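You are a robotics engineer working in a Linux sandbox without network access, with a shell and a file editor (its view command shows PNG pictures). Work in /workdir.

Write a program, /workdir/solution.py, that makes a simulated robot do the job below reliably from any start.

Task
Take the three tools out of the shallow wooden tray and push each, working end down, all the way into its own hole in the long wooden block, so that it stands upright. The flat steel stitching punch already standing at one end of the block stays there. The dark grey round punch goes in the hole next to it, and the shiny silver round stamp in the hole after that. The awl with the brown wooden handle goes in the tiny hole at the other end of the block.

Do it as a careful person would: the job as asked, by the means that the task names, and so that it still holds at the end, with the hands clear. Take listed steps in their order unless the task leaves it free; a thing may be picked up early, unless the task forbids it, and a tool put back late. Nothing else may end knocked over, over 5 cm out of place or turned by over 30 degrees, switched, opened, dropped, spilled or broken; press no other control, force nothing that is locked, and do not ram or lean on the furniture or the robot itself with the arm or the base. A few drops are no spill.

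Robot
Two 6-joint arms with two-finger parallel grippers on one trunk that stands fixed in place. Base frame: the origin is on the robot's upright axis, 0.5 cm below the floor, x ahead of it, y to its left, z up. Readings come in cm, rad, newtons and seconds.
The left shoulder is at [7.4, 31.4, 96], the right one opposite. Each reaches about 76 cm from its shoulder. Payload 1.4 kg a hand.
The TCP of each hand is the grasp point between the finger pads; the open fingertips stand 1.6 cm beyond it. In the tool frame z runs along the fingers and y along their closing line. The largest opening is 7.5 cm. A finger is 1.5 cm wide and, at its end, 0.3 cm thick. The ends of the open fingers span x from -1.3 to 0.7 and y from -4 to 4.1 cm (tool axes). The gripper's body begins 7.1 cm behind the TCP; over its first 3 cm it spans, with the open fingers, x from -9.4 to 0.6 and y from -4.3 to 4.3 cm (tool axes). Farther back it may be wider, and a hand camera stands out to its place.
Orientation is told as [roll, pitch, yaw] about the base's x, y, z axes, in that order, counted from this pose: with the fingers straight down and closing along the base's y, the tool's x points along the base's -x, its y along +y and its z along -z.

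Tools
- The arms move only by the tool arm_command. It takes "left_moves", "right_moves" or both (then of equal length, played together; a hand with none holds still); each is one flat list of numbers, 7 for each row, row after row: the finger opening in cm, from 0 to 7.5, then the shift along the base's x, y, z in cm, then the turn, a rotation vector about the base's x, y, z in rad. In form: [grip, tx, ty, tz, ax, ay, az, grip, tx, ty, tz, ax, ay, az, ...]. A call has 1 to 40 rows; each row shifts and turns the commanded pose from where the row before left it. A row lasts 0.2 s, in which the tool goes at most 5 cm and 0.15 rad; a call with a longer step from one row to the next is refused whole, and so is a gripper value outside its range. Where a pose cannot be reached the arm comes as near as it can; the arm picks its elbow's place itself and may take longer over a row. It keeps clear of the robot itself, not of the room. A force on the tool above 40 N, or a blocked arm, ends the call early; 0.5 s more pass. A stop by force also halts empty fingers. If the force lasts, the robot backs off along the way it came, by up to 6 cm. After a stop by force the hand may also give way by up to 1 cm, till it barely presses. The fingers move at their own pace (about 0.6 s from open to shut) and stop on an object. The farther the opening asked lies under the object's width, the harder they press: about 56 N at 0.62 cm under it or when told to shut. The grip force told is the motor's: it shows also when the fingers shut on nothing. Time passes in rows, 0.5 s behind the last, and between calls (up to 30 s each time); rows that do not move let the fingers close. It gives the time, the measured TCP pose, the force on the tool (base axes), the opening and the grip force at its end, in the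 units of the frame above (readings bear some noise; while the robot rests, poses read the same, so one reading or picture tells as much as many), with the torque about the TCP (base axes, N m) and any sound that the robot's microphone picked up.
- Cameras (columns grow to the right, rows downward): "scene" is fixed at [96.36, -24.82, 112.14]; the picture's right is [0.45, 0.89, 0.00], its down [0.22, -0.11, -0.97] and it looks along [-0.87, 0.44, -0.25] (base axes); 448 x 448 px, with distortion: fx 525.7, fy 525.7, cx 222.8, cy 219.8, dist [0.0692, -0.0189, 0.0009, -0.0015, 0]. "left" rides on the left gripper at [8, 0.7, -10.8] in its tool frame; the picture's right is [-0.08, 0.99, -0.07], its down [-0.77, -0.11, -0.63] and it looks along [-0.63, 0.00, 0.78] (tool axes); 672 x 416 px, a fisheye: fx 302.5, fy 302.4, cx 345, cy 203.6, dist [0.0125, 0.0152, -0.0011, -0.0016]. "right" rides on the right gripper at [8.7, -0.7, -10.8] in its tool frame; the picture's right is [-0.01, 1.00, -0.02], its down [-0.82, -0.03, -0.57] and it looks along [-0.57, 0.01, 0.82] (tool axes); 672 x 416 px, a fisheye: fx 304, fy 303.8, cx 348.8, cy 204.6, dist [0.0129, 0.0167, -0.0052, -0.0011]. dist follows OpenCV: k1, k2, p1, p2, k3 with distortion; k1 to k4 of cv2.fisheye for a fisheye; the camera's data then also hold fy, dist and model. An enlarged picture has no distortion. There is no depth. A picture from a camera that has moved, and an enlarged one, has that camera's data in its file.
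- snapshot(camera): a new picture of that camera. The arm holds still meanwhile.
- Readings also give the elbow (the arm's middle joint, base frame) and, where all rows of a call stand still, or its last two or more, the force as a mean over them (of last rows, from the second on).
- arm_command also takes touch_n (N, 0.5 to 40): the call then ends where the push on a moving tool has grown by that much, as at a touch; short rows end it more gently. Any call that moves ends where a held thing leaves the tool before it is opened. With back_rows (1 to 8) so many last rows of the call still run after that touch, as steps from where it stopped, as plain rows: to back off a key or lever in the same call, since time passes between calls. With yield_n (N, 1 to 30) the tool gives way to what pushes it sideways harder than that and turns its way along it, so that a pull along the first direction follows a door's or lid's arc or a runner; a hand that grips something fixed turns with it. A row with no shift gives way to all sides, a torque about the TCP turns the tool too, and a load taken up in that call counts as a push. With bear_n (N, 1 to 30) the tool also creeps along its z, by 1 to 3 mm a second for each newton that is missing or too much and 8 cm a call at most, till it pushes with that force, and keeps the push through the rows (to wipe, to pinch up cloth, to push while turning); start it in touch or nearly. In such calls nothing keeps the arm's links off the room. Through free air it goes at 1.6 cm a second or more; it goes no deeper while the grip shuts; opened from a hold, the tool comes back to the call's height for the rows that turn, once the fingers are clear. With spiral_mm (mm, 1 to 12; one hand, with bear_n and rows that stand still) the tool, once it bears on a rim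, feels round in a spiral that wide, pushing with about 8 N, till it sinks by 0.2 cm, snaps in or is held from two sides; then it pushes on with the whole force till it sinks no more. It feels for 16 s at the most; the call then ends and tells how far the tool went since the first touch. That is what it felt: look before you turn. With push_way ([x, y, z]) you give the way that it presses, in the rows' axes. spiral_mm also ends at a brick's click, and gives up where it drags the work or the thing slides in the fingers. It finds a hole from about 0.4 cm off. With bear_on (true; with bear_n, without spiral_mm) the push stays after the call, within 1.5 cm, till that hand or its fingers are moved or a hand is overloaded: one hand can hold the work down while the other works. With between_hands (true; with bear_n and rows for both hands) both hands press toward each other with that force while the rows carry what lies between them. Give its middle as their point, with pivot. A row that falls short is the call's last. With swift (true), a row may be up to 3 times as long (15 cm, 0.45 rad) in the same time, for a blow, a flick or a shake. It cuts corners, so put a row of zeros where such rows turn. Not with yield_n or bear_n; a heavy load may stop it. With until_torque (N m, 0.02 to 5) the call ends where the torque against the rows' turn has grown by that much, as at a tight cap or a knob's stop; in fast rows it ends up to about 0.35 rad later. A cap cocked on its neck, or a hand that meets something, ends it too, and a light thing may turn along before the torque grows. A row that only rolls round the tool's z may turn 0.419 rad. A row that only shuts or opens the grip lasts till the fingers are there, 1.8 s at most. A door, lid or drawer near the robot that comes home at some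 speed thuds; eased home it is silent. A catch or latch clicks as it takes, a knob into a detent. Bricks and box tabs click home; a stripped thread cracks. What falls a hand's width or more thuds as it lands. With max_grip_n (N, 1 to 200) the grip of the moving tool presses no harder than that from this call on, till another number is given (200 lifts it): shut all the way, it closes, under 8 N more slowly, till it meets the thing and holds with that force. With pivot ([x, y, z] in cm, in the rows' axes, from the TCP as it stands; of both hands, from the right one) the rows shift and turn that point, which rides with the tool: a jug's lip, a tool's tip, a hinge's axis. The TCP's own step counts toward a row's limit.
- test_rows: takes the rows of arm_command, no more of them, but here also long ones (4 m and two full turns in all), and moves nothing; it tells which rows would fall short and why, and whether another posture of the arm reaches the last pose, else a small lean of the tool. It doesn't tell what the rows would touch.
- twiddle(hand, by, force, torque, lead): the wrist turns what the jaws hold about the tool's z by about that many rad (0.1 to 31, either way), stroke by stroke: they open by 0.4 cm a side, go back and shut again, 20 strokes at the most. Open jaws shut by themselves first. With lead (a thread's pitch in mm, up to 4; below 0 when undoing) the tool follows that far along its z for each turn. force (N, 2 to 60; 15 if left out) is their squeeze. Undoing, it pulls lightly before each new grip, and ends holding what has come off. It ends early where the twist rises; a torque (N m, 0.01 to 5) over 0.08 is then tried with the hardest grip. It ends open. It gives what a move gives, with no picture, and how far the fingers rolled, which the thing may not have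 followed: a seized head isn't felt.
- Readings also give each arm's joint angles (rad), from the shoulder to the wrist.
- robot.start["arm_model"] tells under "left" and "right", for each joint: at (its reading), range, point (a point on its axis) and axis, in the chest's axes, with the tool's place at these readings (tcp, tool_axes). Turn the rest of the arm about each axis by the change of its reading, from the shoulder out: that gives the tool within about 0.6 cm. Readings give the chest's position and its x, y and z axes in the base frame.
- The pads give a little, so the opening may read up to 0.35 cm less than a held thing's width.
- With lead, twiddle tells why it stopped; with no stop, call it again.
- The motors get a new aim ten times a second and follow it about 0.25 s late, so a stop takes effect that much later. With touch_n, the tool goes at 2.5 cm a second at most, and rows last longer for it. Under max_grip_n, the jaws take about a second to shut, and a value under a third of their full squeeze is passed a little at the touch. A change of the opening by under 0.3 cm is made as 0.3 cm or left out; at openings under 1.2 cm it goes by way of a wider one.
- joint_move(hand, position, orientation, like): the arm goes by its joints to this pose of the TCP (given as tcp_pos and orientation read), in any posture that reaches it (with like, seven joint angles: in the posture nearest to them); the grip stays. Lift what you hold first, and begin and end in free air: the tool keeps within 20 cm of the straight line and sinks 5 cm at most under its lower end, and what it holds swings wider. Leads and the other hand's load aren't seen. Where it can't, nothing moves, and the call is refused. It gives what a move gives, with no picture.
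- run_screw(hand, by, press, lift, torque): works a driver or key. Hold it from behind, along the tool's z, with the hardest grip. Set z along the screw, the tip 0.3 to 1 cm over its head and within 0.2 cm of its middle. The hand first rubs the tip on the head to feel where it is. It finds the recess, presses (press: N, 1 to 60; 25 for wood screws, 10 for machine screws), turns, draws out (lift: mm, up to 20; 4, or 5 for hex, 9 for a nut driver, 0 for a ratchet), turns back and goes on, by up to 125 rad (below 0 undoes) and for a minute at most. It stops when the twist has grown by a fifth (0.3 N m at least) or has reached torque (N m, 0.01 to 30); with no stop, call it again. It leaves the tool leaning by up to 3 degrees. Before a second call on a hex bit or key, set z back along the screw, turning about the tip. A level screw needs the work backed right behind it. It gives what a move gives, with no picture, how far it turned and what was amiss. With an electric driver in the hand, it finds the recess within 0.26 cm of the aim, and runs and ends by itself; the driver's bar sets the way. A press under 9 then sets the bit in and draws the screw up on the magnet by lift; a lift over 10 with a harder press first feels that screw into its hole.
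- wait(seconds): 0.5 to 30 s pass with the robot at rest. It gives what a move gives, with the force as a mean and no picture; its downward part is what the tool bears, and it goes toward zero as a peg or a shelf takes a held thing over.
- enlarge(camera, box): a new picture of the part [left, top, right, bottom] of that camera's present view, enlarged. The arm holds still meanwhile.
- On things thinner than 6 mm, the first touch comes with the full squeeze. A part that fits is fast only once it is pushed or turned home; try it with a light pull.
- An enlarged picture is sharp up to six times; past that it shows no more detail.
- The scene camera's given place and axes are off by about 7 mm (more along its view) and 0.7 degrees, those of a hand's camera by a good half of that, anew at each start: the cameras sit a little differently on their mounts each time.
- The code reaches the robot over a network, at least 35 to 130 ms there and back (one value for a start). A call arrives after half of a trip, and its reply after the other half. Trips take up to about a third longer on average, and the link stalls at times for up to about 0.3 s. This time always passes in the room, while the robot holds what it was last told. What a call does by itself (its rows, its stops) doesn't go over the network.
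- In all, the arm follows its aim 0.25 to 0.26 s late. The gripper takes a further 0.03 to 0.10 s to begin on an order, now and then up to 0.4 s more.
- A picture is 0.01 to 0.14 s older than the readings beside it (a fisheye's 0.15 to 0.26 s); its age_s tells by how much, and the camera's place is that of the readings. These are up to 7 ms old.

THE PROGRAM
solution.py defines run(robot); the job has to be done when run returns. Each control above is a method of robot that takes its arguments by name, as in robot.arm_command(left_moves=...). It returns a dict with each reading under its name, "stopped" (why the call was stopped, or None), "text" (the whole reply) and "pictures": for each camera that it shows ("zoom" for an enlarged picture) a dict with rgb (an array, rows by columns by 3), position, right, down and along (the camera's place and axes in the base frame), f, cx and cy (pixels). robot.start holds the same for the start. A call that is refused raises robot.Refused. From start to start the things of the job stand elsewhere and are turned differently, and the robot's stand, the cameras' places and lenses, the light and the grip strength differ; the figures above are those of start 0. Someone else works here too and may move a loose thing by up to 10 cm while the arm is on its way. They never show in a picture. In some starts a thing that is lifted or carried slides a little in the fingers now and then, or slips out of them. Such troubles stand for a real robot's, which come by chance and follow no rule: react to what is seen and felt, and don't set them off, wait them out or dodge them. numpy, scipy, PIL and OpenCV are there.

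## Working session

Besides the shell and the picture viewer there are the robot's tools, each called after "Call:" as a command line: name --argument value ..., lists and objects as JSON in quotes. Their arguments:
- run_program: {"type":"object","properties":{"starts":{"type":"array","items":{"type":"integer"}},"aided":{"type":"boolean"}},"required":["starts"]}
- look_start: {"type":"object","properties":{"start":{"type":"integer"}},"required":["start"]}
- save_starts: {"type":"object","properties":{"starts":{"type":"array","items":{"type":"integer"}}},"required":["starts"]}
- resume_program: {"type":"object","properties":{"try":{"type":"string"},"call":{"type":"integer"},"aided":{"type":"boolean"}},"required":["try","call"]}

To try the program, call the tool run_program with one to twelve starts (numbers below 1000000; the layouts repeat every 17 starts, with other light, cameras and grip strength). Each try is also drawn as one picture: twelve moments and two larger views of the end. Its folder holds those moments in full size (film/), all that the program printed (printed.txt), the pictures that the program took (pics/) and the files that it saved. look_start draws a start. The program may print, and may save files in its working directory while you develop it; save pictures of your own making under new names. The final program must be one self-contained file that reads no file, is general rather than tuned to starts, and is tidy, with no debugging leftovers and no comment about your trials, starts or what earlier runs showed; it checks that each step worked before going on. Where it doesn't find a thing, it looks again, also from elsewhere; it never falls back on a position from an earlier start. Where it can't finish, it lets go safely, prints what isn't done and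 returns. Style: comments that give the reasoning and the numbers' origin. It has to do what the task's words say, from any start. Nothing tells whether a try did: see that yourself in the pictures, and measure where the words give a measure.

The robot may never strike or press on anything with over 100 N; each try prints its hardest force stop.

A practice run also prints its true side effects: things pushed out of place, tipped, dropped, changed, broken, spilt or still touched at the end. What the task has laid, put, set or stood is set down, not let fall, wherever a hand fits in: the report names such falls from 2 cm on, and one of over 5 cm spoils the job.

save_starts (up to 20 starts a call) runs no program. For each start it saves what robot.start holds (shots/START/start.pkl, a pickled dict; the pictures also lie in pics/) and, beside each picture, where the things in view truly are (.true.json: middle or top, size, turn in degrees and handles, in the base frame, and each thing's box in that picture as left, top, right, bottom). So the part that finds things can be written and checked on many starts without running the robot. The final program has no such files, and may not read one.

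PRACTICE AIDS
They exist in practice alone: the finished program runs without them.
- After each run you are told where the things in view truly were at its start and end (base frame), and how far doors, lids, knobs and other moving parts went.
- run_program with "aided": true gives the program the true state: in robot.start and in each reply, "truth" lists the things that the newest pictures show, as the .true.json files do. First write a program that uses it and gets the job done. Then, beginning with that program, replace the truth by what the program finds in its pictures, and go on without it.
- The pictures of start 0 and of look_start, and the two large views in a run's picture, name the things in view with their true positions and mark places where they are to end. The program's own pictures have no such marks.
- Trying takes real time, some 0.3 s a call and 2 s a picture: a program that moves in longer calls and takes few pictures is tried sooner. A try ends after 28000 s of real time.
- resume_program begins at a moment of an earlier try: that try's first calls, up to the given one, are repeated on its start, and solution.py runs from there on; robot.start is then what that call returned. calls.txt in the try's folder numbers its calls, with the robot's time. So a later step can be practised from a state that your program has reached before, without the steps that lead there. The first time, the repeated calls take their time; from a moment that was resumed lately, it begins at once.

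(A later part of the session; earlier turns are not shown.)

```bash
cd /workdir && cat src/e_job.py; cat dev/lib.py
```

```text
# ----------------------------------------------------------------------- job

def stacked(poses):
    return tuple(np.array(part) for part in zip(*poses))


def ranked(room, cost):
    """Candidates in order of merit, without those that the arm cannot well reach.
    Room beyond 0.3 rad is of no use; under 0.06 the corrections would not fit in."""
    order = np.argsort(cost - np.minimum(room, 0.3))
    return order[room[order] > 0.06]


class Job:
    def __init__(self, robot):
        self.robot = robot
        self.arms = self.left, self.right = Arm(robot, "left"), Arm(robot, "right")
        self.bench = 80.0       # a workbench's height, till the block has been seen
        self.block = None
        self.standing = []
        self.hint = np.array([48.0, 12.0, self.bench])

    def other(self, arm):
        return self.right if arm is self.left else self.left

    # ---------------------------------------------------------- getting about

    def gap_to_block(self, some):
        """The distance of some balls from the block and what stands in it."""
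        if self.block is None:
            return np.inf
        local = placed(inverse(self.block), some[:, :3])
        boxes = [(-UP * Block.SIZE / 2, Block.SIZE / 2), (Block.PLACES[3] + 4 * UP, np.array([1.2, 1, 4]))]
        boxes += [(Block.PLACES[tool.hole] + 4 * UP, np.array([.5, .5, 3]) + tool.radii.max())
                  for tool in self.standing]
        return min((np.linalg.norm(np.maximum(np.abs(local - middle) - half, 0), axis=1) - some[:, 3]).min()
                   for middle, half in boxes)

    def gap_to_things(self, some):
        """As above, and from the tray's rim, which is under 3 cm high, wherever it is."""
        return min(self.gap_to_block(some), (some[:, 2] - some[:, 3]).min() - self.bench - 3)

    def travel(self, arm, goal):
        """Swing to a pose, if need be by a detour that keeps clear of everything."""
        other = self.other(arm)
        if gap_between(arm.balls(goal), other.balls()) < 3 and not other.tool and not arm.tool:
            self.rest(other)
        fixed = other.balls()

        def clearance(pose):
            own = arm.balls(pose)
            return min(self.gap_to_things(own), gap_between(own, fixed))

        def spare(pose):
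            """Near either end it may be as tight as it is there; else 3 cm are wanted."""
            near = [gap - 0.3 + 0.2 * np.linalg.norm(pose[0] - place) for gap, place in ends]
            return clearance(pose) - min(3.0, *near)

        ends = [(clearance(pose), pose[0]) for pose in (arm.pose, goal)]
        side = np.sign(arm.base[1])
        detours = [None, (0, 0, 7), (0, 10 * side, 2), (-8, 0, 4), (0, 10 * side, 9), (0, 0, 13), (-8, 10 * side, 4)]
        best = (-np.inf, None)
        for out, back in sorted(itertools.product(range(len(detours)), repeat=2), key=sum):
            vias = [shifted(pose, detours[i]) for pose, i in ((arm.pose, out), (goal, back)) if i]
            if all(arm.room(via) > 0.03 for via in vias):
                stops = [arm.pose, *vias, goal]
                path = np.vstack([arm.arc(a, b) for a, b in zip(stops, stops[1:])])
                best = max(best, (min(spare(arm.pose_at(q)) for q in path), path), key=lambda b: b[0])
                if best[0] >= 0:
                    break
        log('  travel', arm.name, out, back, ends[0][0], ends[1][0], best[0], len(best[1]))
        if best[0] < -1:
            raise Trouble(f"the {arm.name} arm has no clear way")
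        if not arm.follow(best[1]):
            raise Trouble(f"the {arm.name} arm was stopped on its way")

    def rest(self, arm):
        self.travel(arm, arm.viewpoint(np.array([45, 1.2 * arm.base[1], self.bench]), 0, 52 * DEG, 39))

    # -------------------------------------------------------------- searching

    def calibrate(self, arm):
        """The camera sits some mm off its given place; the fingertips show by how much."""
        view = arm.look(placed(arm.pose, [[0, -4.5, 0], [0, 4.5, 0]]), 1.3)
        fingers = Fingers(arm.gap)
        seen = seek(view, fingers, arm.pose, None, 1.3, 0, 1.3)
        seen = fit(fingers, seen, [(view, SAME, None)], tilt=1e-4)
        log('calibrate', view.support(fingers, seen), -placed(inverse(arm.pose), seen[0]))
        arm.mount_error = arm.mount_error - placed(inverse(arm.pose), seen[0])

    def views_around(self, hint):
        """Views of the bench in front of the robot, those near the hint first."""
        for x, dip in ((48, 52), (56, 60), (42, 60)):
            spots = [np.array([x, y, self.bench]) for y in hint[1] + 13.0 * np.arange(-7, 8) if abs(y) < 50]
            for spot in sorted(spots, key=lambda spot: abs(spot[1] - hint[1] + 0.1)):
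                arm = self.left if spot[1] > -8 else self.right
                arm = self.other(arm) if arm.tool else arm
                poses = [arm.viewpoint(spot, bearing * DEG, (dip + more) * DEG, 39)
                         for bearing in (0, -20, 20, -40, 40, -60, 60) for more in (0, -8, -16)]
                poses = [pose for pose in poses if arm.room(pose) > 0.08]
                if poses:
                    self.travel(arm, poses[0])
                    yield arm, arm.look(spot, 17), spot

    def note_block(self, arm, seen):
        """The block's top is level. If it seems not to be, the hand is turned against
        its reading by as much, and that is taken out."""
        self.block = turned_about(seen, arm.pose[0], turn_between(seen[1][:, 2], UP))
        self.bench = self.block[0][2] - Block.SIZE[2]

    def search_block(self):
        for arm, view, spot in self.views_around(self.block[0] if self.block else [48, -13]):
            support, seen = find_block(view, spot + 4 * UP, np.array([16, 13]), np.arange(0, 360, 2.5) * DEG)
            log('block?', spot, support, seen[0], seen[1][:, 2])
            if support > 0.6:
                return self.note_block(arm, seen)
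        raise Trouble("the block is nowhere to be seen")

    def search_tool(self, tool):
        for arm, view, spot in self.views_around(self.hint):
            for support, pose in find_lying(view, tool, spot + 1.3 * UP, np.array([15, 14]), 0.11):
                log('tool?', tool.name, support, tool.at(pose, tool.length / 2), pose[1][:, 0], np.array(looks_like(view, tool, pose)))
                if support > 0.55:
                    return pose
        raise Trouble(f"the {tool.name} is nowhere to be seen")

    # ---------------------------------------------------------------- picking

    def grasps(self, tool, pose):
        """Hand poses that take a lying tool with the fingertips on what it lies on."""
        way = heading(azimuth(-pose[1][:, 0]))
        place = tool.at(pose, tool.front_grip)
        below = min(tool.radii.max() + 0.15, 1.0)
        poses, costs = [], []
        # The hand leans to the working end, to leave the rear to the other hand: more so
        # with the camera on that side (sign 1), since its body is then over the rear.
        leans = [(-1, lean, abs(lean - 5)) for lean in range(-25, 21, 5)]
        leans += [(1, lean, abs(lean - 25) + 10) for lean in range(5, 36, 5)]
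        for (sign, lean, cost), roll in itertools.product(leans, range(-10, 11, 5)):
            axes = rot(roll * DEG * way) @ rot(lean * DEG * np.cross(UP, way)) @ frame(sign * way, -UP)
            corners = np.array([(.55, 0, 1.6), (-.55, 0, 1.6)]) @ axes.T
            depth = (corners[:, 2].min() + below) / axes[2, 2]
            poses.append((place - depth * axes[:, 2], axes))
            costs.append(0.004 * (cost + 2 * abs(roll)))
            _opts.append((sign, lean, roll))
        return poses, np.array(costs)

    def plan_grasp(self, arms, tool, pose, opening):
        poses, costs = self.grasps(tool, pose)
        stack = stacked(poses)
        for arm in arms:
            for i in ranked(np.minimum(arm.room(stack), arm.room(backed(stack, [0, 0, -7]))), costs):
                own = arm.balls(poses[i], opening)
                if self.gap_to_things(own[own[:, 3] > 1]) > 0.5 and self.gap_to_block(own) > 0.3:
                    log('  grasp', arm.name, _opts[i], arm.room(poses[i]))
                    return arm, poses[i]
        raise Trouble(f"the {tool.name} lies where no hand can take it")

    def pick(self, tool):
        opening = 3.0
        pose = self.search_tool(tool)
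        pose = shifted(pose, UP * (self.bench + 0.6 + tool.radii.max() - tool.at(pose, tool.front_grip)[2]))
        arm, grasp = self.plan_grasp(self.arms, tool, pose, opening)
        arm.opening = 7.5
        self.travel(arm, backed(grasp, [0, 0, -7]))
        middle = tool.at(pose, tool.length / 2)
        view = arm.look(middle, 9)
        found = find_lying(view, tool, middle, 5, 0.08)
        support, pose = found[0]
        log('near', [round(f[0], 2) for f in found], tool.at(pose, tool.length / 2), pose[1][:, 0], np.array(looks_like(view, tool, pose)))
        show(view, (tool, pose, None))
        self.hint = tool.at(pose, tool.length / 2)
        arm, grasp = self.plan_grasp([arm], tool, pose, opening)
        arm.opening = opening
        arm.straight(backed(grasp, [0, 0, -3]))
        view = arm.look(tool.at(pose, [0, tool.length]), 2)
        pose = fit(tool, seek(view, tool, pose, None, 1.5, 6 * DEG, 0.5), [(view, SAME, None)])
        log('nearer', view.support(tool, pose), tool.at(pose, tool.length / 2), pose[1][:, 0])
        show(view, (tool, pose, None))
        arm, grasp = self.plan_grasp([arm], tool, pose, opening)
        arm.straight(grasp, 0.6, pressing=True)
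        log('down', arm.pose[0] - grasp[0], self.robot.last[arm.name + '_wrist_force'])
        arm.grip(0)
        log('gap', arm.gap, arm.pose[0] - grasp[0], self.robot.last[arm.name + '_wrist_force'], self.robot.last[arm.name + '_grip_force'])
        arm.tool, arm.held = tool, centred(compose(inverse(arm.pose), pose))
        arm.straight(backed(grasp, [0, 0, -7]), 1.2)
        self.inspect(arm)

    def inspect(self, arm):
        """See how the tool lies in the hand."""
        tool, pose = arm.tool, compose(arm.pose, arm.held)
        view = arm.look(tool.at(pose, [0, tool.length]), 2)
        pose = fit(tool, seek(view, tool, pose, None, 1.5, 4 * DEG, 0.5), [(view, SAME, None)])
        held = compose(inverse(arm.pose), pose)
        log('inspect', arm.gap, view.support(tool, pose), arm.held[0], arm.held[1][:, 0], '->', held[0], held[1][:, 0])
        show(view, (tool, pose, None))
        arm.held = held

    # ----------------------------------------------------------- handing over

    def plan_handover(self, giver, taken, opening):
        """Poses of both hands in which the taker gets the tool in the pose `taken`."""
        taker, tool = self.other(giver), giver.tool
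        spins = rot(np.arange(24)[:, None] * [15 * DEG, 0, 0])
        # How far apart round the tool the hands have to be depends on their shapes alone.
        own, hand = giver.hand_balls(giver.gap + 2), taker.hand_balls(opening)
        own = balls(placed(inverse(giver.held), own[:, :3]), own[:, 3] + 0.6 * (own[:, 3] > 1))
        radii = hand[:, 3] + 0.6 * (hand[:, 3] > 1)
        gaps = np.array([min(gap_between(own, balls(placed(inverse(taken), hand[:, :3] + k * STAND_OFF) @ spin.T, radii)) - k
                             for k in (0, 1)) for spin in spins])
        y = np.clip(giver.pose[0][1], -5, 12)
        poses, costs = [], []
        for x, aside, high, bearing, dip in itertools.product(
                (0, -4), (0, -6, 6), (15, 18, 22), range(0, 360, 15), (-15, 0, 15, 30)):
            way = np.cos(dip * DEG) * heading(bearing * DEG) - np.sin(dip * DEG) * UP
            middle = np.array([self.hint[0] + x, y + aside, self.bench + high])
            poses.append((middle + way * tool.length / 2, frame(-way, UP)))
            costs.append(0.005 * (high - x + abs(aside) / 2))
        tips, axes = stacked(poses)
        stack = np.repeat(tips[:, None], len(spins), 1), axes[:, None] @ spins
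        gives, takes = compose(stack, inverse(giver.held)), compose(stack, inverse(taken))
        rooms = [np.minimum(arm.room(hands), arm.room(backed(hands, back)))
                 for arm, hands, back in ((giver, gives, [0, 0, -5]), (taker, takes, STAND_OFF))]
        ways = [0.02 * np.abs(arm.joints(hands) - arm.joints(arm.pose)).sum(-1)
                for arm, hands in ((giver, gives), (taker, takes))]
        apart = gaps[(np.arange(24) - np.arange(24)[:, None]) % 24]
        room = np.where(apart > 0.4, np.minimum(rooms[0][:, :, None], rooms[1][:, None]), 0)
        cost = np.array(costs)[:, None, None] + ways[0][:, :, None] + ways[1][:, None] - 0.15 * np.minimum(apart, 1.8)
        for i, g, t in zip(*np.unravel_index(ranked(room.ravel(), cost.ravel())[:3000], room.shape)):
            give, take = (gives[0][i, g], gives[1][i, g]), (takes[0][i, t], takes[1][i, t])
            one = giver.balls(give)
            two = np.vstack([taker.balls(backed(take, back), opening) for back in (0 * STAND_OFF, STAND_OFF)])
            if min(self.gap_to_things(one), self.gap_to_things(two)) > 3.5 and gap_between(one[-7:], two[two[:, 3] > 3]) > 3:
                log('  handover', tips[i], axes[i][:, 0], room[i, g, t], apart[g, t], (t - g) % 24, giver.joints(give), taker.joints(take))
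                return give, take
        raise Trouble(f"the hands cannot meet to pass the {tool.name}")

    def hand_over(self, giver, station, slant):
        taker, tool = self.other(giver), giver.tool
        taken = in_hand(station, slant)
        opening = 2 * tool.radius(station) + 2.6
        give, take = self.plan_handover(giver, taken, opening)
        if gap_between(giver.balls(give), taker.balls()) < 6:
            self.rest(taker)
        self.travel(giver, give)
        taker.opening = opening
        self.travel(taker, backed(take, STAND_OFF))
        pose = compose(giver.pose, giver.held)
        for share, reach in ((0.45, 3.5), (0, 1.2), (0, 1.0)):
            view = taker.look(tool.at(pose, [0, tool.length]), reach + 1)
            pose = fit(tool, seek(view, tool, pose, None, reach, 4 * reach * DEG, reach / 2), [(view, SAME, None)])
            planned = compose(take, taken)
            take = turned_about(take, take[0], turn_between(planned[1][:, 0], pose[1][:, 0]))
            log('offered', view.support(tool, pose), tool.at(pose, station) - placed(take, PAD), turn_between(planned[1][:, 0], pose[1][:, 0]) / DEG)
            show(view, (tool, pose, None))
            take = tool.at(pose, station) - take[1] @ PAD, take[1]
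            taker.straight(backed(take, share * STAND_OFF), 1.0)
        taker.grip(0)
        log('taken', taker.gap, taker.pose[0] - take[0], self.robot.last['left_wrist_force'], self.robot.last['right_wrist_force'])
        giver.grip(giver.gap + 2)
        giver.tool = None
        taker.tool, taker.held = tool, taken
        giver.straight(backed(giver.pose, [0, 0, -5]), 1.5)
        taker.read(self.robot.last)
        self.inspect(taker)

    # -------------------------------------------------------------- inserting

    def upright(self, tool, height, bearing):
        """The tool's pose with its working end so high over its hole."""
        return placed(self.block, Block.PLACES[tool.hole]) + height * UP, frame(UP, heading(bearing + np.pi / 2))

    def facing(self):
        """The bearing in which the robot looks across the block."""
        side = self.block[1][:, 1]
        return azimuth(side if side[0] > 0 else -side)

    def plan_insertion(self, arm, tool, helds):
        options = list(itertools.product(range(len(helds)), range(-50, 51, 5)))
        room = np.min([arm.room(stacked([compose(self.upright(tool, height, self.facing() + turn * DEG), inverse(helds[i]))
                                         for i, turn in options])) for height in (-4, 5)], axis=0)
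        for k in ranked(room, np.array([0.02 * i + 0.002 * abs(turn) for i, turn in options])):
            log('  insertion', options[k], room[k])
            return options[k][0], self.facing() + options[k][1] * DEG
        return None

    def post_observer(self, arm, target, bearing):
        side = -np.sign(arm.base[1])
        options = list(itertools.product(range(30, 71, 5), range(20, 46, 5), range(24, 45, 4)))
        poses = [arm.viewpoint(target, bearing + side * turn * DEG, dip * DEG, far) for turn, dip, far in options]
        costs = [0.004 * (abs(turn - 50) + abs(dip - 30) + far) for turn, dip, far in options]
        fixed = self.other(arm).balls()
        for i in ranked(arm.room(stacked(poses)) + 0.0, 3 * np.array(costs)):
            own = arm.balls(poses[i], 7.5)
            if self.gap_to_things(own) > 3 and gap_between(own, fixed) > 5:
                log('  observer', options[i])
                arm.opening = 7.5
                return self.travel(arm, poses[i])
        raise Trouble("the free hand finds no place to watch from")

    def sight(self, holder):
        """The held tool's pose in the block's frame, from both hands' cameras."""
        tool = holder.tool
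        sights, pose = [], None
        matrix, vector, normals = np.zeros((3, 3)), np.zeros(3), []
        for arm in (holder, self.other(holder)):
            link = self.links.get(arm)
            around = link or self.block
            view = arm.look(placed(around, np.vstack([Block.PLACES[:3 if link else 4], Block.PLACES[tool.hole] + 10 * UP])), 2 if link else 4)
            support, link = find_block(view, around[0], 2 if link else 6, azimuth(around[1][:, 0]) + np.arange(-12, 13, 2) * DEG)
            self.links[arm] = link
            if arm is holder:
                self.note_block(arm, link)
                pose = compose(inverse(link), compose(arm.pose, arm.held))
            part = (max(0.0, 0.3 - pose[0][2]) if pose[0][2] < 0 else 0.0, tool.length if arm is holder else tool.rear_grip - 1.5)
            seen = seek(view, tool, compose(link, pose), part, 0.5 if arm is holder else 1.5, 5 * DEG, 0)
            seen = fit(tool, seen, [(view, SAME, part)], 0.3, 0.05)
            show(view, (tool, seen, part), (BLOCK, link, Block.EXACT))
            tip, axes = compose(inverse(link), seen)
            log('   ', arm.name, support, view.support(tool, seen, part), tip - Block.PLACES[tool.hole], axes[:, 0], 'tw', turn_between(link[1][:, 2], UP) @ arm.pose[1] / DEG)
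            ray = unit(tip - placed(inverse(link), view.eye))
            normals.append(unit(np.cross(ray, axes[:, 0])))
            weight = np.outer(normals[-1], normals[-1]) + 0.01 * (np.eye(3) - np.outer(ray, ray))
            matrix, vector = matrix + weight, vector + weight @ tip
            sights.append((view, link, part))
        axis = np.cross(*normals)
        pose = fit(tool, (np.linalg.solve(matrix, vector), frame(axis * axis[2], pose[1][:, 2])), sights, 0.3, 0.05)
        holder.held = compose(inverse(holder.pose), compose(self.links[holder], pose))
        log('sight', pose[0] - Block.PLACES[tool.hole], pose[1][:, 0], [round(v.support(tool, compose(l, pose), p), 2) for v, l, p in sights], 'held', holder.held[0], truly(self.robot, tool))
        return pose

    def steer(self, arm, pose, height, step=0.5, pressing=False):
        """Bring the tool from this pose in the block's frame upright over its hole."""
        hand = compose(inverse(self.links[arm]), arm.pose)
        goal = turned_about(hand, pose[0], turn_between(pose[1][:, 0], UP))
        shift = goal[0] - hand[0] + Block.PLACES[arm.tool.hole] + height * UP - pose[0]
        goal = arm.pose[0] + self.block[1] @ shift, self.links[arm][1] @ goal[1]
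        done = arm.straight(goal, step, pressing)
        log('  steer', height, shift, 'err', (arm.pose[0] - goal[0]) @ self.block[1], self.robot.last[arm.name + '_wrist_force'])
        return done

    def insert(self, arm):
        tool, observer = arm.tool, self.other(arm)
        _, bearing = self.plan_insertion(arm, tool, [arm.held])
        self.rest(observer)
        self.travel(arm, compose(self.upright(tool, 3.5, bearing), inverse(centred(arm.held))))
        self.post_observer(observer, self.upright(tool, 3, 0)[0], bearing)
        self.links = {}
        pose = self.sight(arm)
        for height in (1.2, 0.4, 0.4, 0.4, 0.4, 0.4):
            self.steer(arm, pose, height)
            pose = self.sight(arm)
            if height < 1 and np.abs(pose[0] - Block.PLACES[tool.hole])[:2].max() < 0.08:
                break
        for height in (-1.2, -Block.DEPTH - 0.8):
            self.steer(arm, pose, height, 0.3, True)
            pose = self.sight(arm)
        arm.grip(arm.gap + 1.6)
        arm.tool = None
        self.standing.append(tool)
        arm.straight(shifted(backed(arm.pose, [0, 0, -3]), 4 * UP), 1.0)
        observer.look(placed(self.links[observer], Block.PLACES[tool.hole] + 4 * UP), 8)
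        log('stands', truly(self.robot, tool))

    def do(self):
        for arm in self.arms:
            self.rest(arm)
            self.calibrate(arm)
        self.search_block()
        for tool in TOOLS:
            log('=====', tool.name, self.robot.last['time_s'], self.block[0], self.bench)
            self.pick(tool)
            slants = np.array([55, 50, 60, 45, 40, 35]) * DEG
            i, _ = self.plan_insertion(self.right, tool, [in_hand(tool.rear_grip, slant) for slant in slants])
            self.hand_over(self.left, tool.rear_grip, slants[i])
            self.insert(self.right)


_opts = []
PAD = np.array([-0.25, 0, 0.2])
STAND_OFF = np.array([2.5, 0, -5.0])


def in_hand(station, slant):
    """A tool's pose in a hand that holds it at this station. The working end points
    to the camera's side at a slant of 0, and along the fingers at a right angle."""
    way = np.array([np.cos(slant), 0, np.sin(slant)])
    return PAD + station * way, frame(-way, np.array([0.0, 1, 0]))


def centred(held):
    """A pose in the hand once the pads have closed on it."""
    return held[0] * [1, 0, 1], frame(held[1][:, 0] * [1, 0, 1], np.array([0.0, 1, 0]))


def run(robot):
    Job(Rec(robot)).do()
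import json,glob,sys,time,pickle,os
from PIL import Image
exec(''.join(open(f).read() for f in sorted(glob.glob('/workdir/src/[a-y]_*.py'))))
def pic(f):
    d=json.load(open(f.replace('.png','.json'))); d['rgb']=np.array(Image.open(f).convert('RGB')); return d
def truth(s):
    th={}
    for c in ['scene','left','right']:
        for t in json.load(open(f'/workdir/shots/{s%17}/pics/000_{c}.true.json'))['things']: th.setdefault(t['name'],t)
    return th
TN={'awl':'scratch awl','round stamp':'star stamp','round punch':'round hole punch'}
def overlay(view,items,crop=True,size=400,edges=False):
    D=[view.drawn(pose,*view.outline(sh,pose,0.12,part))+(sh,) for sh,pose,part in items]
    if crop:
        P=np.vstack([d[0] for d in D]); c=(P.min(0)+P.max(0))/2; w=min((P.max(0)-P.min(0)).max()/2+15,400)
    else: c=view.size/2; w=336
    k=size/(2*w); M=np.array([[k,0,size/2-k*c[0]],[0,k,size/2-k*c[1]]])
    im=cv2.warpAffine(view.rgb.astype(np.uint8),M,(size,size),flags=cv2.INTER_CUBIC)
    if edges:
        for p,wt in zip(view.edges*k+M[:,2],view.weights):
            if 0<=p[0]<size-1 and 0<=p[1]<size-1: im[int(p[1]+.5),int(p[0]+.5)]=(0,255*wt,255)
    for px,n,sh in D:
        b=view.pull(px,n,1.2,sh.signed)[1]
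        for p,bb in zip(px*k+M[:,2],b): cv2.circle(im,tuple(np.clip(p*8,-1e5,1e5).round().astype(int)),6,(0,255,0) if bb>0.4 else (255,0,255),-1,cv2.LINE_AA,3)
    return im
def label(im,t): cv2.putText(im,t,(3,13),0,0.42,(0,255,255),1,cv2.LINE_AA); return im
def sheet(ims,cols,out='/workdir/dev/m.png'):
    ims=list(ims)
    while len(ims)%cols: ims.append(ims[0]*0)
    Image.fromarray(np.vstack([np.hstack(ims[i:i+cols]) for i in range(0,len(ims),cols)])).save(out)
np.set_printoptions(suppress=True,precision=2,linewidth=200)
def hand(d,h): return np.array(d[h+'_tcp_pos'],float),Rotation.from_euler('xyz',d[h+'_orientation']).as_matrix()@np.diag([-1.,1,-1])
def looks(run):
    recs=[json.loads(l) for l in open(run+'/rec.txt')]
    recs=[r for r in recs if r['call']=='enlarge']
    fs=sorted(glob.glob(run+'/pics/*zoom.png'),key=lambda f:int(os.path.basename(f).split('_')[0]))
    for r,f in zip(recs,fs): r['file']=f; r['cam']=r['kw']['camera']; r['T']={t['name']:t for t in r.get('truth') or []}
    return recs
def rectify(v,plane,xr,yr,k):
    X,Y=np.meshgrid(np.arange(xr[0],xr[1],1/k),np.arange(yr[0],yr[1],1/k))
    px=v.pixels(placed(plane,np.stack([X,Y,0*X],-1))).astype(np.float32)
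    im=cv2.remap(v.rgb,px[...,0],px[...,1],cv2.INTER_CUBIC)
    return np.clip(im,0,255)
def grid(im,xr,yr,k,st=1):
    im=np.ascontiguousarray(im.astype(np.uint8)); o=im.copy()
    for x in np.arange(np.ceil(xr[0]/st)*st,xr[1],st):
        cv2.line(o,(int((x-xr[0])*k),0),(int((x-xr[0])*k),9999),(0,255,255),1); cv2.putText(im,f'{x:g}',(int((x-xr[0])*k)+2,10),0,.35,(255,255,0))
    for y in np.arange(np.ceil(yr[0]/st)*st,yr[1],st):
        cv2.line(o,(0,int((y-yr[0])*k)),(9999,int((y-yr[0])*k)),(0,255,255),1); cv2.putText(im,f'{y:g}',(0,int((y-yr[0])*k)-2),0,.35,(255,255,0))
    return cv2.addWeighted(im,.8,o,.2,0)
```

```bash
cd /workdir && ls runs/008_start0 runs/008_start0/film runs/009_start0 runs/009_start0/pics | head -120; python dev/lg.py runs/008_start0 | head -90; cat dev/mont.py dev/lg.py dev/t7.py
```

```text
runs/008_start0:
calls.txt
film
film.png
fits.txt
log.txt
ov001.jpg
ov002.jpg
ov003.jpg
ov004.jpg
ov005.jpg
ov006.jpg
ov007.jpg
ov008.jpg
ov009.jpg
ov010.jpg
ov011.jpg
ov012.jpg
ov013.jpg
ov014.jpg
ov015.jpg
ov016.jpg
ov017.jpg
ov018.jpg
ov019.jpg
ov020.jpg
ov021.jpg
ov022.jpg
ov023.jpg
ov024.jpg
ov025.jpg
ov026.jpg
ov027.jpg
ov028.jpg
ov029.jpg
ov030.jpg
ov031.jpg
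ov032.jpg
ov033.jpg
ov034.jpg
ov035.jpg
ov036.jpg
ov037.jpg
ov038.jpg
ov039.jpg
ov040.jpg
ov041.jpg
ov042.jpg
pics
printed.txt
rec.txt
solution.py

runs/008_start0/film:
00_0s.png
01_16s.png
02_30s.png
03_36s.png
04_53s.png
05_67s.png
06_81s.png
07_96s.png
08_110s.png
09_117s.png
10_131s.png
11_144s.png

runs/009_start0:
calls.txt
film
film.png
log.txt
pics
printed.txt
rec.txt
solution.py

runs/009_start0/pics:
000_left.json
000_left.png
000_right.json
000_right.png
000_scene.json
000_scene.png
006_zoom.json
006_zoom.png
008_zoom.json
008_zoom.png
010_zoom.json
010_zoom.png
  travel left 0 0 15.5 18.17 12.56 10
calibrate 0.65 [-0.27 -0.21 0.21]
  travel right 0 0 15.68 19.25 12.72 17
calibrate 0.74 [-0.01 0.05 -0.11]
  travel right 0 0 19.34 19.25 16.25 13
block? [48. -13. 80.] 0.99 [46.69 -1.81 83.99] [0.02 0.03 1. ]
===== awl 10.5 [47.01 -1.29 84.46] 80.46
  travel left 0 0 17.7 9.5 6.5 13
tool? awl 0.66 [39.82 18.33 81.99] [0.67 -0.74 -0.03] [0.65 0.59 1.26]
  grasp left (1, 25, 0) 0.88
  travel left 0 0 9.57 4.57 1.57 14
near [0.66, 0.42, 0.4, 0.37] [40.15 18.9 82.55] [0.62 -0.78 0.08] [0.58 0.64 1.18] #001
  grasp left (1, 25, 0) 0.91
nearer 0.7 [39.81 19.22 82.82] [0.62 -0.78 0.1 ] #002
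  grasp left (1, 25, 0) 0.89
down [0.11 -0.08 -0.08] [0.1, 1.4, 1.8]
gap 1.15 [0.1 -0.15 -0.08] [1.3, 0.2, 2.5] 55.7
inspect 1.15 0.49 [4.56 -0. -0.98] [-0.94 0. 0.34] -> [4.68 -0. -0.68] [-0.95 0.02 0.31] #003
  insertion (0, 0) 0.7
  handover [32.63 15.52 92.58] [0.61 -0.61 0.5 ] 0.59 1.22 7 [-0.17 0.02 2.1 0.55 -0.89 0.47] [0.61 0.58 1.45 0.44 0.81 0.71]
  travel left 0 0 4.66 7.83 1.8 10
  travel right 0 0 17.97 3.71 0.49 17
offered 0.56 [1.45 0.19 -1.5 ] [1.18 7.22 7.39] #004
offered 0.47 [-0.19 0.5 0.14] [-1.51 -1.83 0.36] #005
offered 0.44 [-0.25 -0.14 0.11] [0.49 -0.08 -0.91] #006
taken 2.62 [0.09 -0.04 -0.39] [1.1, -0.8, -0.3] [2.9, 1.3, -0.2]
inspect 2.62 0.47 [5.26 0. 8.06] [-0.57 -0. -0.82] -> [4.6 0.97 8.38] [-0.54 -0.08 -0.84] #007
  insertion (0, 0) 0.61
  travel left 0 0 4.22 18.37 1.37 17
  travel right 1 1 2.55 3.47 0.22 28
  observer (50, 30, 36)
  travel left 0 0 18.59 6.31 3.31 17 #008
    right 0.99 0.65 [1.58 -0.43 3.83] [-0.14 0.1 0.98] tw [-1.38 -0.34 0.88] #009
    left 0.99 0.81 [1.73 0.21 4.25] [-0.18 0.09 0.98] tw [-1.57 1.53 1.08]
sight [1.5 0.04 4.24] [-0.14 0.12 0.98] [0.7, 0.8] held [4.38 1.07 7.87] TRUE c-h [-0.7 0.7 4.05] tilt 10
  steer 1.2 [-0.24 -1.11 -2.95] err [-0.05 0.07 0.2 ] [-9.1, -6.2, -3.1] #010
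    right 0.99 0.56 [0.02 -0.07 1.34] [-0.01 0.01 1. ] tw [-1.49 0.17 0.69] #011
    left 0.99 0.76 [0.47 0.33 1.57] [-0.02 -0.01 1. ] tw [-1.34 1.7 0.87]
sight [0.02 -0.05 1.33] [-0.01 0. 1. ] [0.56, 0.74] held [4.31 1.1 7.88] TRUE c-h [0. 0. 1.15] tilt 0
  steer 0.4 [0.05 0.04 -0.93] err [0. -0. -0.03] [2.0, 0.6, 1.7] #012
    right 0.99 0.61 [-0.05 -0.05 0.37] [-0. -0. 1.] tw [-1.52 0.15 0.7 ] #013
    left 0.99 0.76 [0.37 0.32 0.63] [-0.01 -0.01 1. ] tw [-1.32 1.76 0.84]
sight [-0.05 -0.03 0.38] [-0. -0. 1.] [0.61, 0.72] held [4.33 1.06 7.86] TRUE c-h [0. -0.1 0.25] tilt 0
  steer -1.2 [0.07 0.07 -1.57] err [-0.06 0.02 -0.08] [0.8, 0.9, 1.8] #014
    right 0.99 0.61 [-0.14 0.08 -1.3 ] [0.01 -0. 1. ] tw [-1.49 -0.03 0.73] #015
    left 0.99 0.72 [0.49 0.56 -0.98] [-0.02 -0.02 1. ] tw [-1.32 1.78 0.83]
sight [-0.15 0.01 -1.34] [0.01 0. 1. ] [0.61, 0.68] held [4.36 1.03 7.91] TRUE c-h [-0.1 -0.1 -1.45] tilt 0
  steer -4.0 [0.09 -0.04 -2.66] err [-0.05 -0.16 0.83] [4.3, 3.7, 7.9] #016
    right 0.98 0.67 [0.04 -0.24 -3.09] [0. 0.02 1. ] tw [-1.46 -0.19 0.74] #017
    left 0.99 0.72 [0.47 0.24 -2.79] [-0.02 -0.01 1. ] tw [-1.31 1.67 0.84]
sight [0.03 -0.15 -3.08] [0. 0.01 1. ] [0.66, 0.7] held [4.34 1.07 7.88] TRUE c-h [0.1 0. -3.25] tilt 0
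stands TRUE c-h [-0.4 -0.3 -3.25] tilt 7
===== round stamp 71.0 [46.81 -1.32 84.44] 80.44
  travel left 0 0 6.0 12.98 2.81 15
tool? round stamp 0.75 [41.93 21.6 77.15] [-0.93 0.16 -0.33] [1.68 0.93 1.51]
  grasp left (-1, 0, 0) 0.58
  travel left 0 0 12.7 4.35 1.35 9
near [0.81, 0.67, 0.54, 0.51] [40.9 21.73 79.51] [-0.99 0.1 0.02] [1.67 0.92 1.35] #018
  grasp left (-1, 5, 0) 0.54
nearer 0.78 [41.22 21.92 79.91] [-0.99 0.1 0.12] #019
  grasp left (-1, 5, 0) 0.52
down [-0.09 0.05 1.97] [2.9, -1.1, 10.6]
gap 1.08 [-0.19 -0.61 1.97] [4.5, -2.5, 10.8] 56.6
inspect 1.08 0.47 [-3.8 0. 2.92] [1. 0. -0.03] -> [-5.97 0.11 3.53] [1. 0.04 -0.08] #020
  insertion (0, 0) 0.63
  handover [42.08 16.39 92.82] [-0.22 -0.84 0.5 ] 0.38 1.35 17 [-0.17 0.15 1.82 0.9 -0.44 -1.68] [0.83 0.23 2.13 -0.36 -0.19 1.34]
  travel left 0 0 -1.08 7.14 0.34 25
  travel right 0 1 2.06 3.86 0.31 25
offered 0.66 [3.58 -3.37 0.52] [15.1 2.71 11.31] #021
offered 0.58 [-0.85 1.08 -0.02] [0.23 -0.24 -0.85] #022
offered 0.62 [0.51 0.92 -0.08] [-0.72 1.09 3.9 ] #023
taken 0.0 [0.17 0.32 0.43] [4.7, -1.3, 0.7] [-2.8, -1.9, 0.0]
   !! 68 None ['heard: thud']
inspect 0.0 0.29 [4.97 0. 7.65] [-0.57 -0. -0.82] -> [6.19 -1.14 8.15] [-0.57 -0.05 -0.82] #024
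  insertion (0, 0) 0.51
  travel left 0 0 6.28 18.37 3.32 22
  travel right 1 3 4.61 1.11 0.04 32
  observer (50, 30, 36)
  travel left 0 0 18.46 7.01 4.01 15 #025
    right 0.97 0.2 [-0.88 -0.48 4.01] [-0.16 -0.01 0.99] tw [-1.34 -0.25 0.94] #026
    left 0.97 0.32 [-1.79 1.94 2.11] [0.01 -0.09 1. ] tw [-1.36 1.81 0.89]
sight [-0.35 2.63 4.77] [-0.2 -0.2 0.96] [0.19, 0.21] held [7.61 -0.38 5.75] TRUE c-h [-5. 13.4 -7.45] tilt 106
  steer 1.2 [2.25 -0.74 -3.41] err [0.06 -0.02 0.04] [-3.3, -4.4, 0.1] #027
    right 0.96 0.26 [-0.58 0.01 1.22] [0.01 0.06 1. ] tw [-1.26 0.29 1.23] #028
    left 0.97 0.13 [0.61 -1.13 1.51] [0.01 -0.04 1. ] tw [-1.08 1.91 0.64]
sight [-1.08 -2.62 -0.36] [-0.01 -0.07 1. ] [0.18, 0.08] held [7.04 -1.05 8.74] TRUE c-h [-5. 13.4 -7.45] tilt 106
   !! 79 None ['right hand out of reach, approached as far as the arm can: row 4 (row 4: the arm would meet the other arm; short by 0.5 cm and 0.0 rad)']
  steer 0.4 [1.17 3.35 0.62] err [-0.91 -2.33 -0.87] [3.9, 3.8, -0.7] #029
    right 0.96 0.28 [-0.7 -1.67 -0.06] [-0. 0.05 1. ] tw [-1.16 0.25 1.19] #030
    left 0.97 0.11 [-1.24 -2.61 0.79] [-0.04 0.01 1. ] tw [-1.09 2.02 0.63]
import sys
from PIL import Image, ImageDraw
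# usage: mont.py out cols width files...
out,cols,w=sys.argv[1],int(sys.argv[2]),int(sys.argv[3]); fs=sys.argv[4:]
ims=[Image.open(f).convert('RGB') for f in fs]
ims=[im.resize((w,int(im.height*w/im.width)),Image.LANCZOS) if im.width!=w else im for im in ims]
rows=[ims[i:i+cols] for i in range(0,len(ims),cols)]
H=sum(max(i.height for i in r) for r in rows)
M=Image.new('RGB',(w*min(cols,len(ims)),H)); y=0;k=0
for r in rows:
    for j,im in enumerate(r):
        M.paste(im,(j*w,y)); ImageDraw.Draw(M).text((j*w+2,y+2),fs[k].replace('runs/','').replace('pics/','').replace('.png','')[-34:],fill=(0,255,255)); k+=1
    y+=max(i.height for i in r)
M.save(out)
import sys,re
t=open(sys.argv[1]+'/log.txt').read()
t=re.sub(r'\n\s+\[ov(\d+)\]',r' #\1',t); t=re.sub(r'\[ +','[',t); t=re.sub(r'(?<=\S)  +',' ',t); t=t.replace('np.float64','')
print('\n'.join(l for l in t.split('\n') if len(sys.argv)<3 or not re.search(sys.argv[2],l)))
exec(open('/workdir/dev/lib.py').read())
ims=[]
for f,tool,a,b,sl,w in [('1/pics/006',STAMP,(406,150),(29,359),-0.02,.8),('0/pics/008',STAMP,(533,315),(157,493),-0.02,.8),('1/pics/010',PUNCH,(529,275),(159,469),0,.7),('1/pics/006',AWL,(222,166),(422,604),0.05,1.6),('0/pics/006',AWL,(123,330),(539,487),0.07,1.6)]:
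    v=View(pic(f'runs/009_start{f}_zoom.png'))
    A=np.r_[v.on_plane(np.array([a],float),(np.array([0,0,81.]),np.eye(3)))[0],81]; zb=81+sl*tool.length
    B=np.r_[v.on_plane(np.array([b],float),(np.array([0,0,zb]),np.eye(3)))[0],zb]
    k=tool.length/np.linalg.norm(A-B); A,B=v.eye+k*(A-v.eye),v.eye+k*(B-v.eye)
    pl=(A,frame(B-A,v.eye-A)); print(k,placed(inverse(pl),v.eye))
    xr,yr,K=(-0.3,11.9),(-w,w),160
    im=grid(255*(rectify(v,pl,xr,yr,K)/255)**.8,xr,yr,K,0.5)
    E=v.on_plane(v.edges,pl)
    for e,wt in zip(E,v.weights):
        if xr[0]<e[0]<xr[1] and abs(e[1])<w and wt>0.5: cv2.circle(im,(int((e[0]-xr[0])*K),int((e[1]-yr[0])*K)),1,(0,255,0),-1)
    ims.append(im)
    o=[]
    for s in np.arange(0.25,tool.length,0.5):
        m=(abs(E[:,0]-s)<0.06)&(v.weights>0.55)&(abs(E[:,1])<tool.radius(s)+(0.1 if tool is not AWL or s<5.5 else 0.2))
        if m.any(): o.append(f'{s}:{np.ptp(E[m,1])/2:.3f}')
    print(' '.join(o))
Image.fromarray(np.vstack(ims)).save('dev/m.png')
```

View /workdir/start0/pics/000_scene.png

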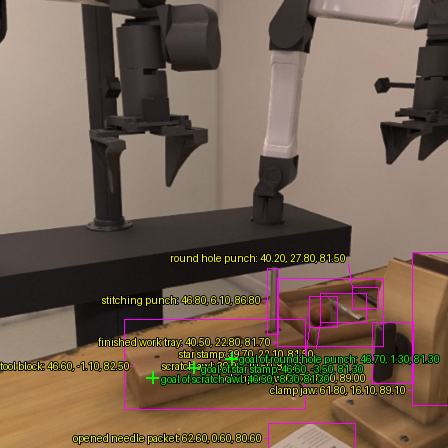

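```bash
cd /workdir && python dev/mont.py dev/m.png 4 440 runs/008_start0/ov0{01,02,03,04,05,06,08,09,18,19,20,21}.jpg
```

```text
(no output)
```

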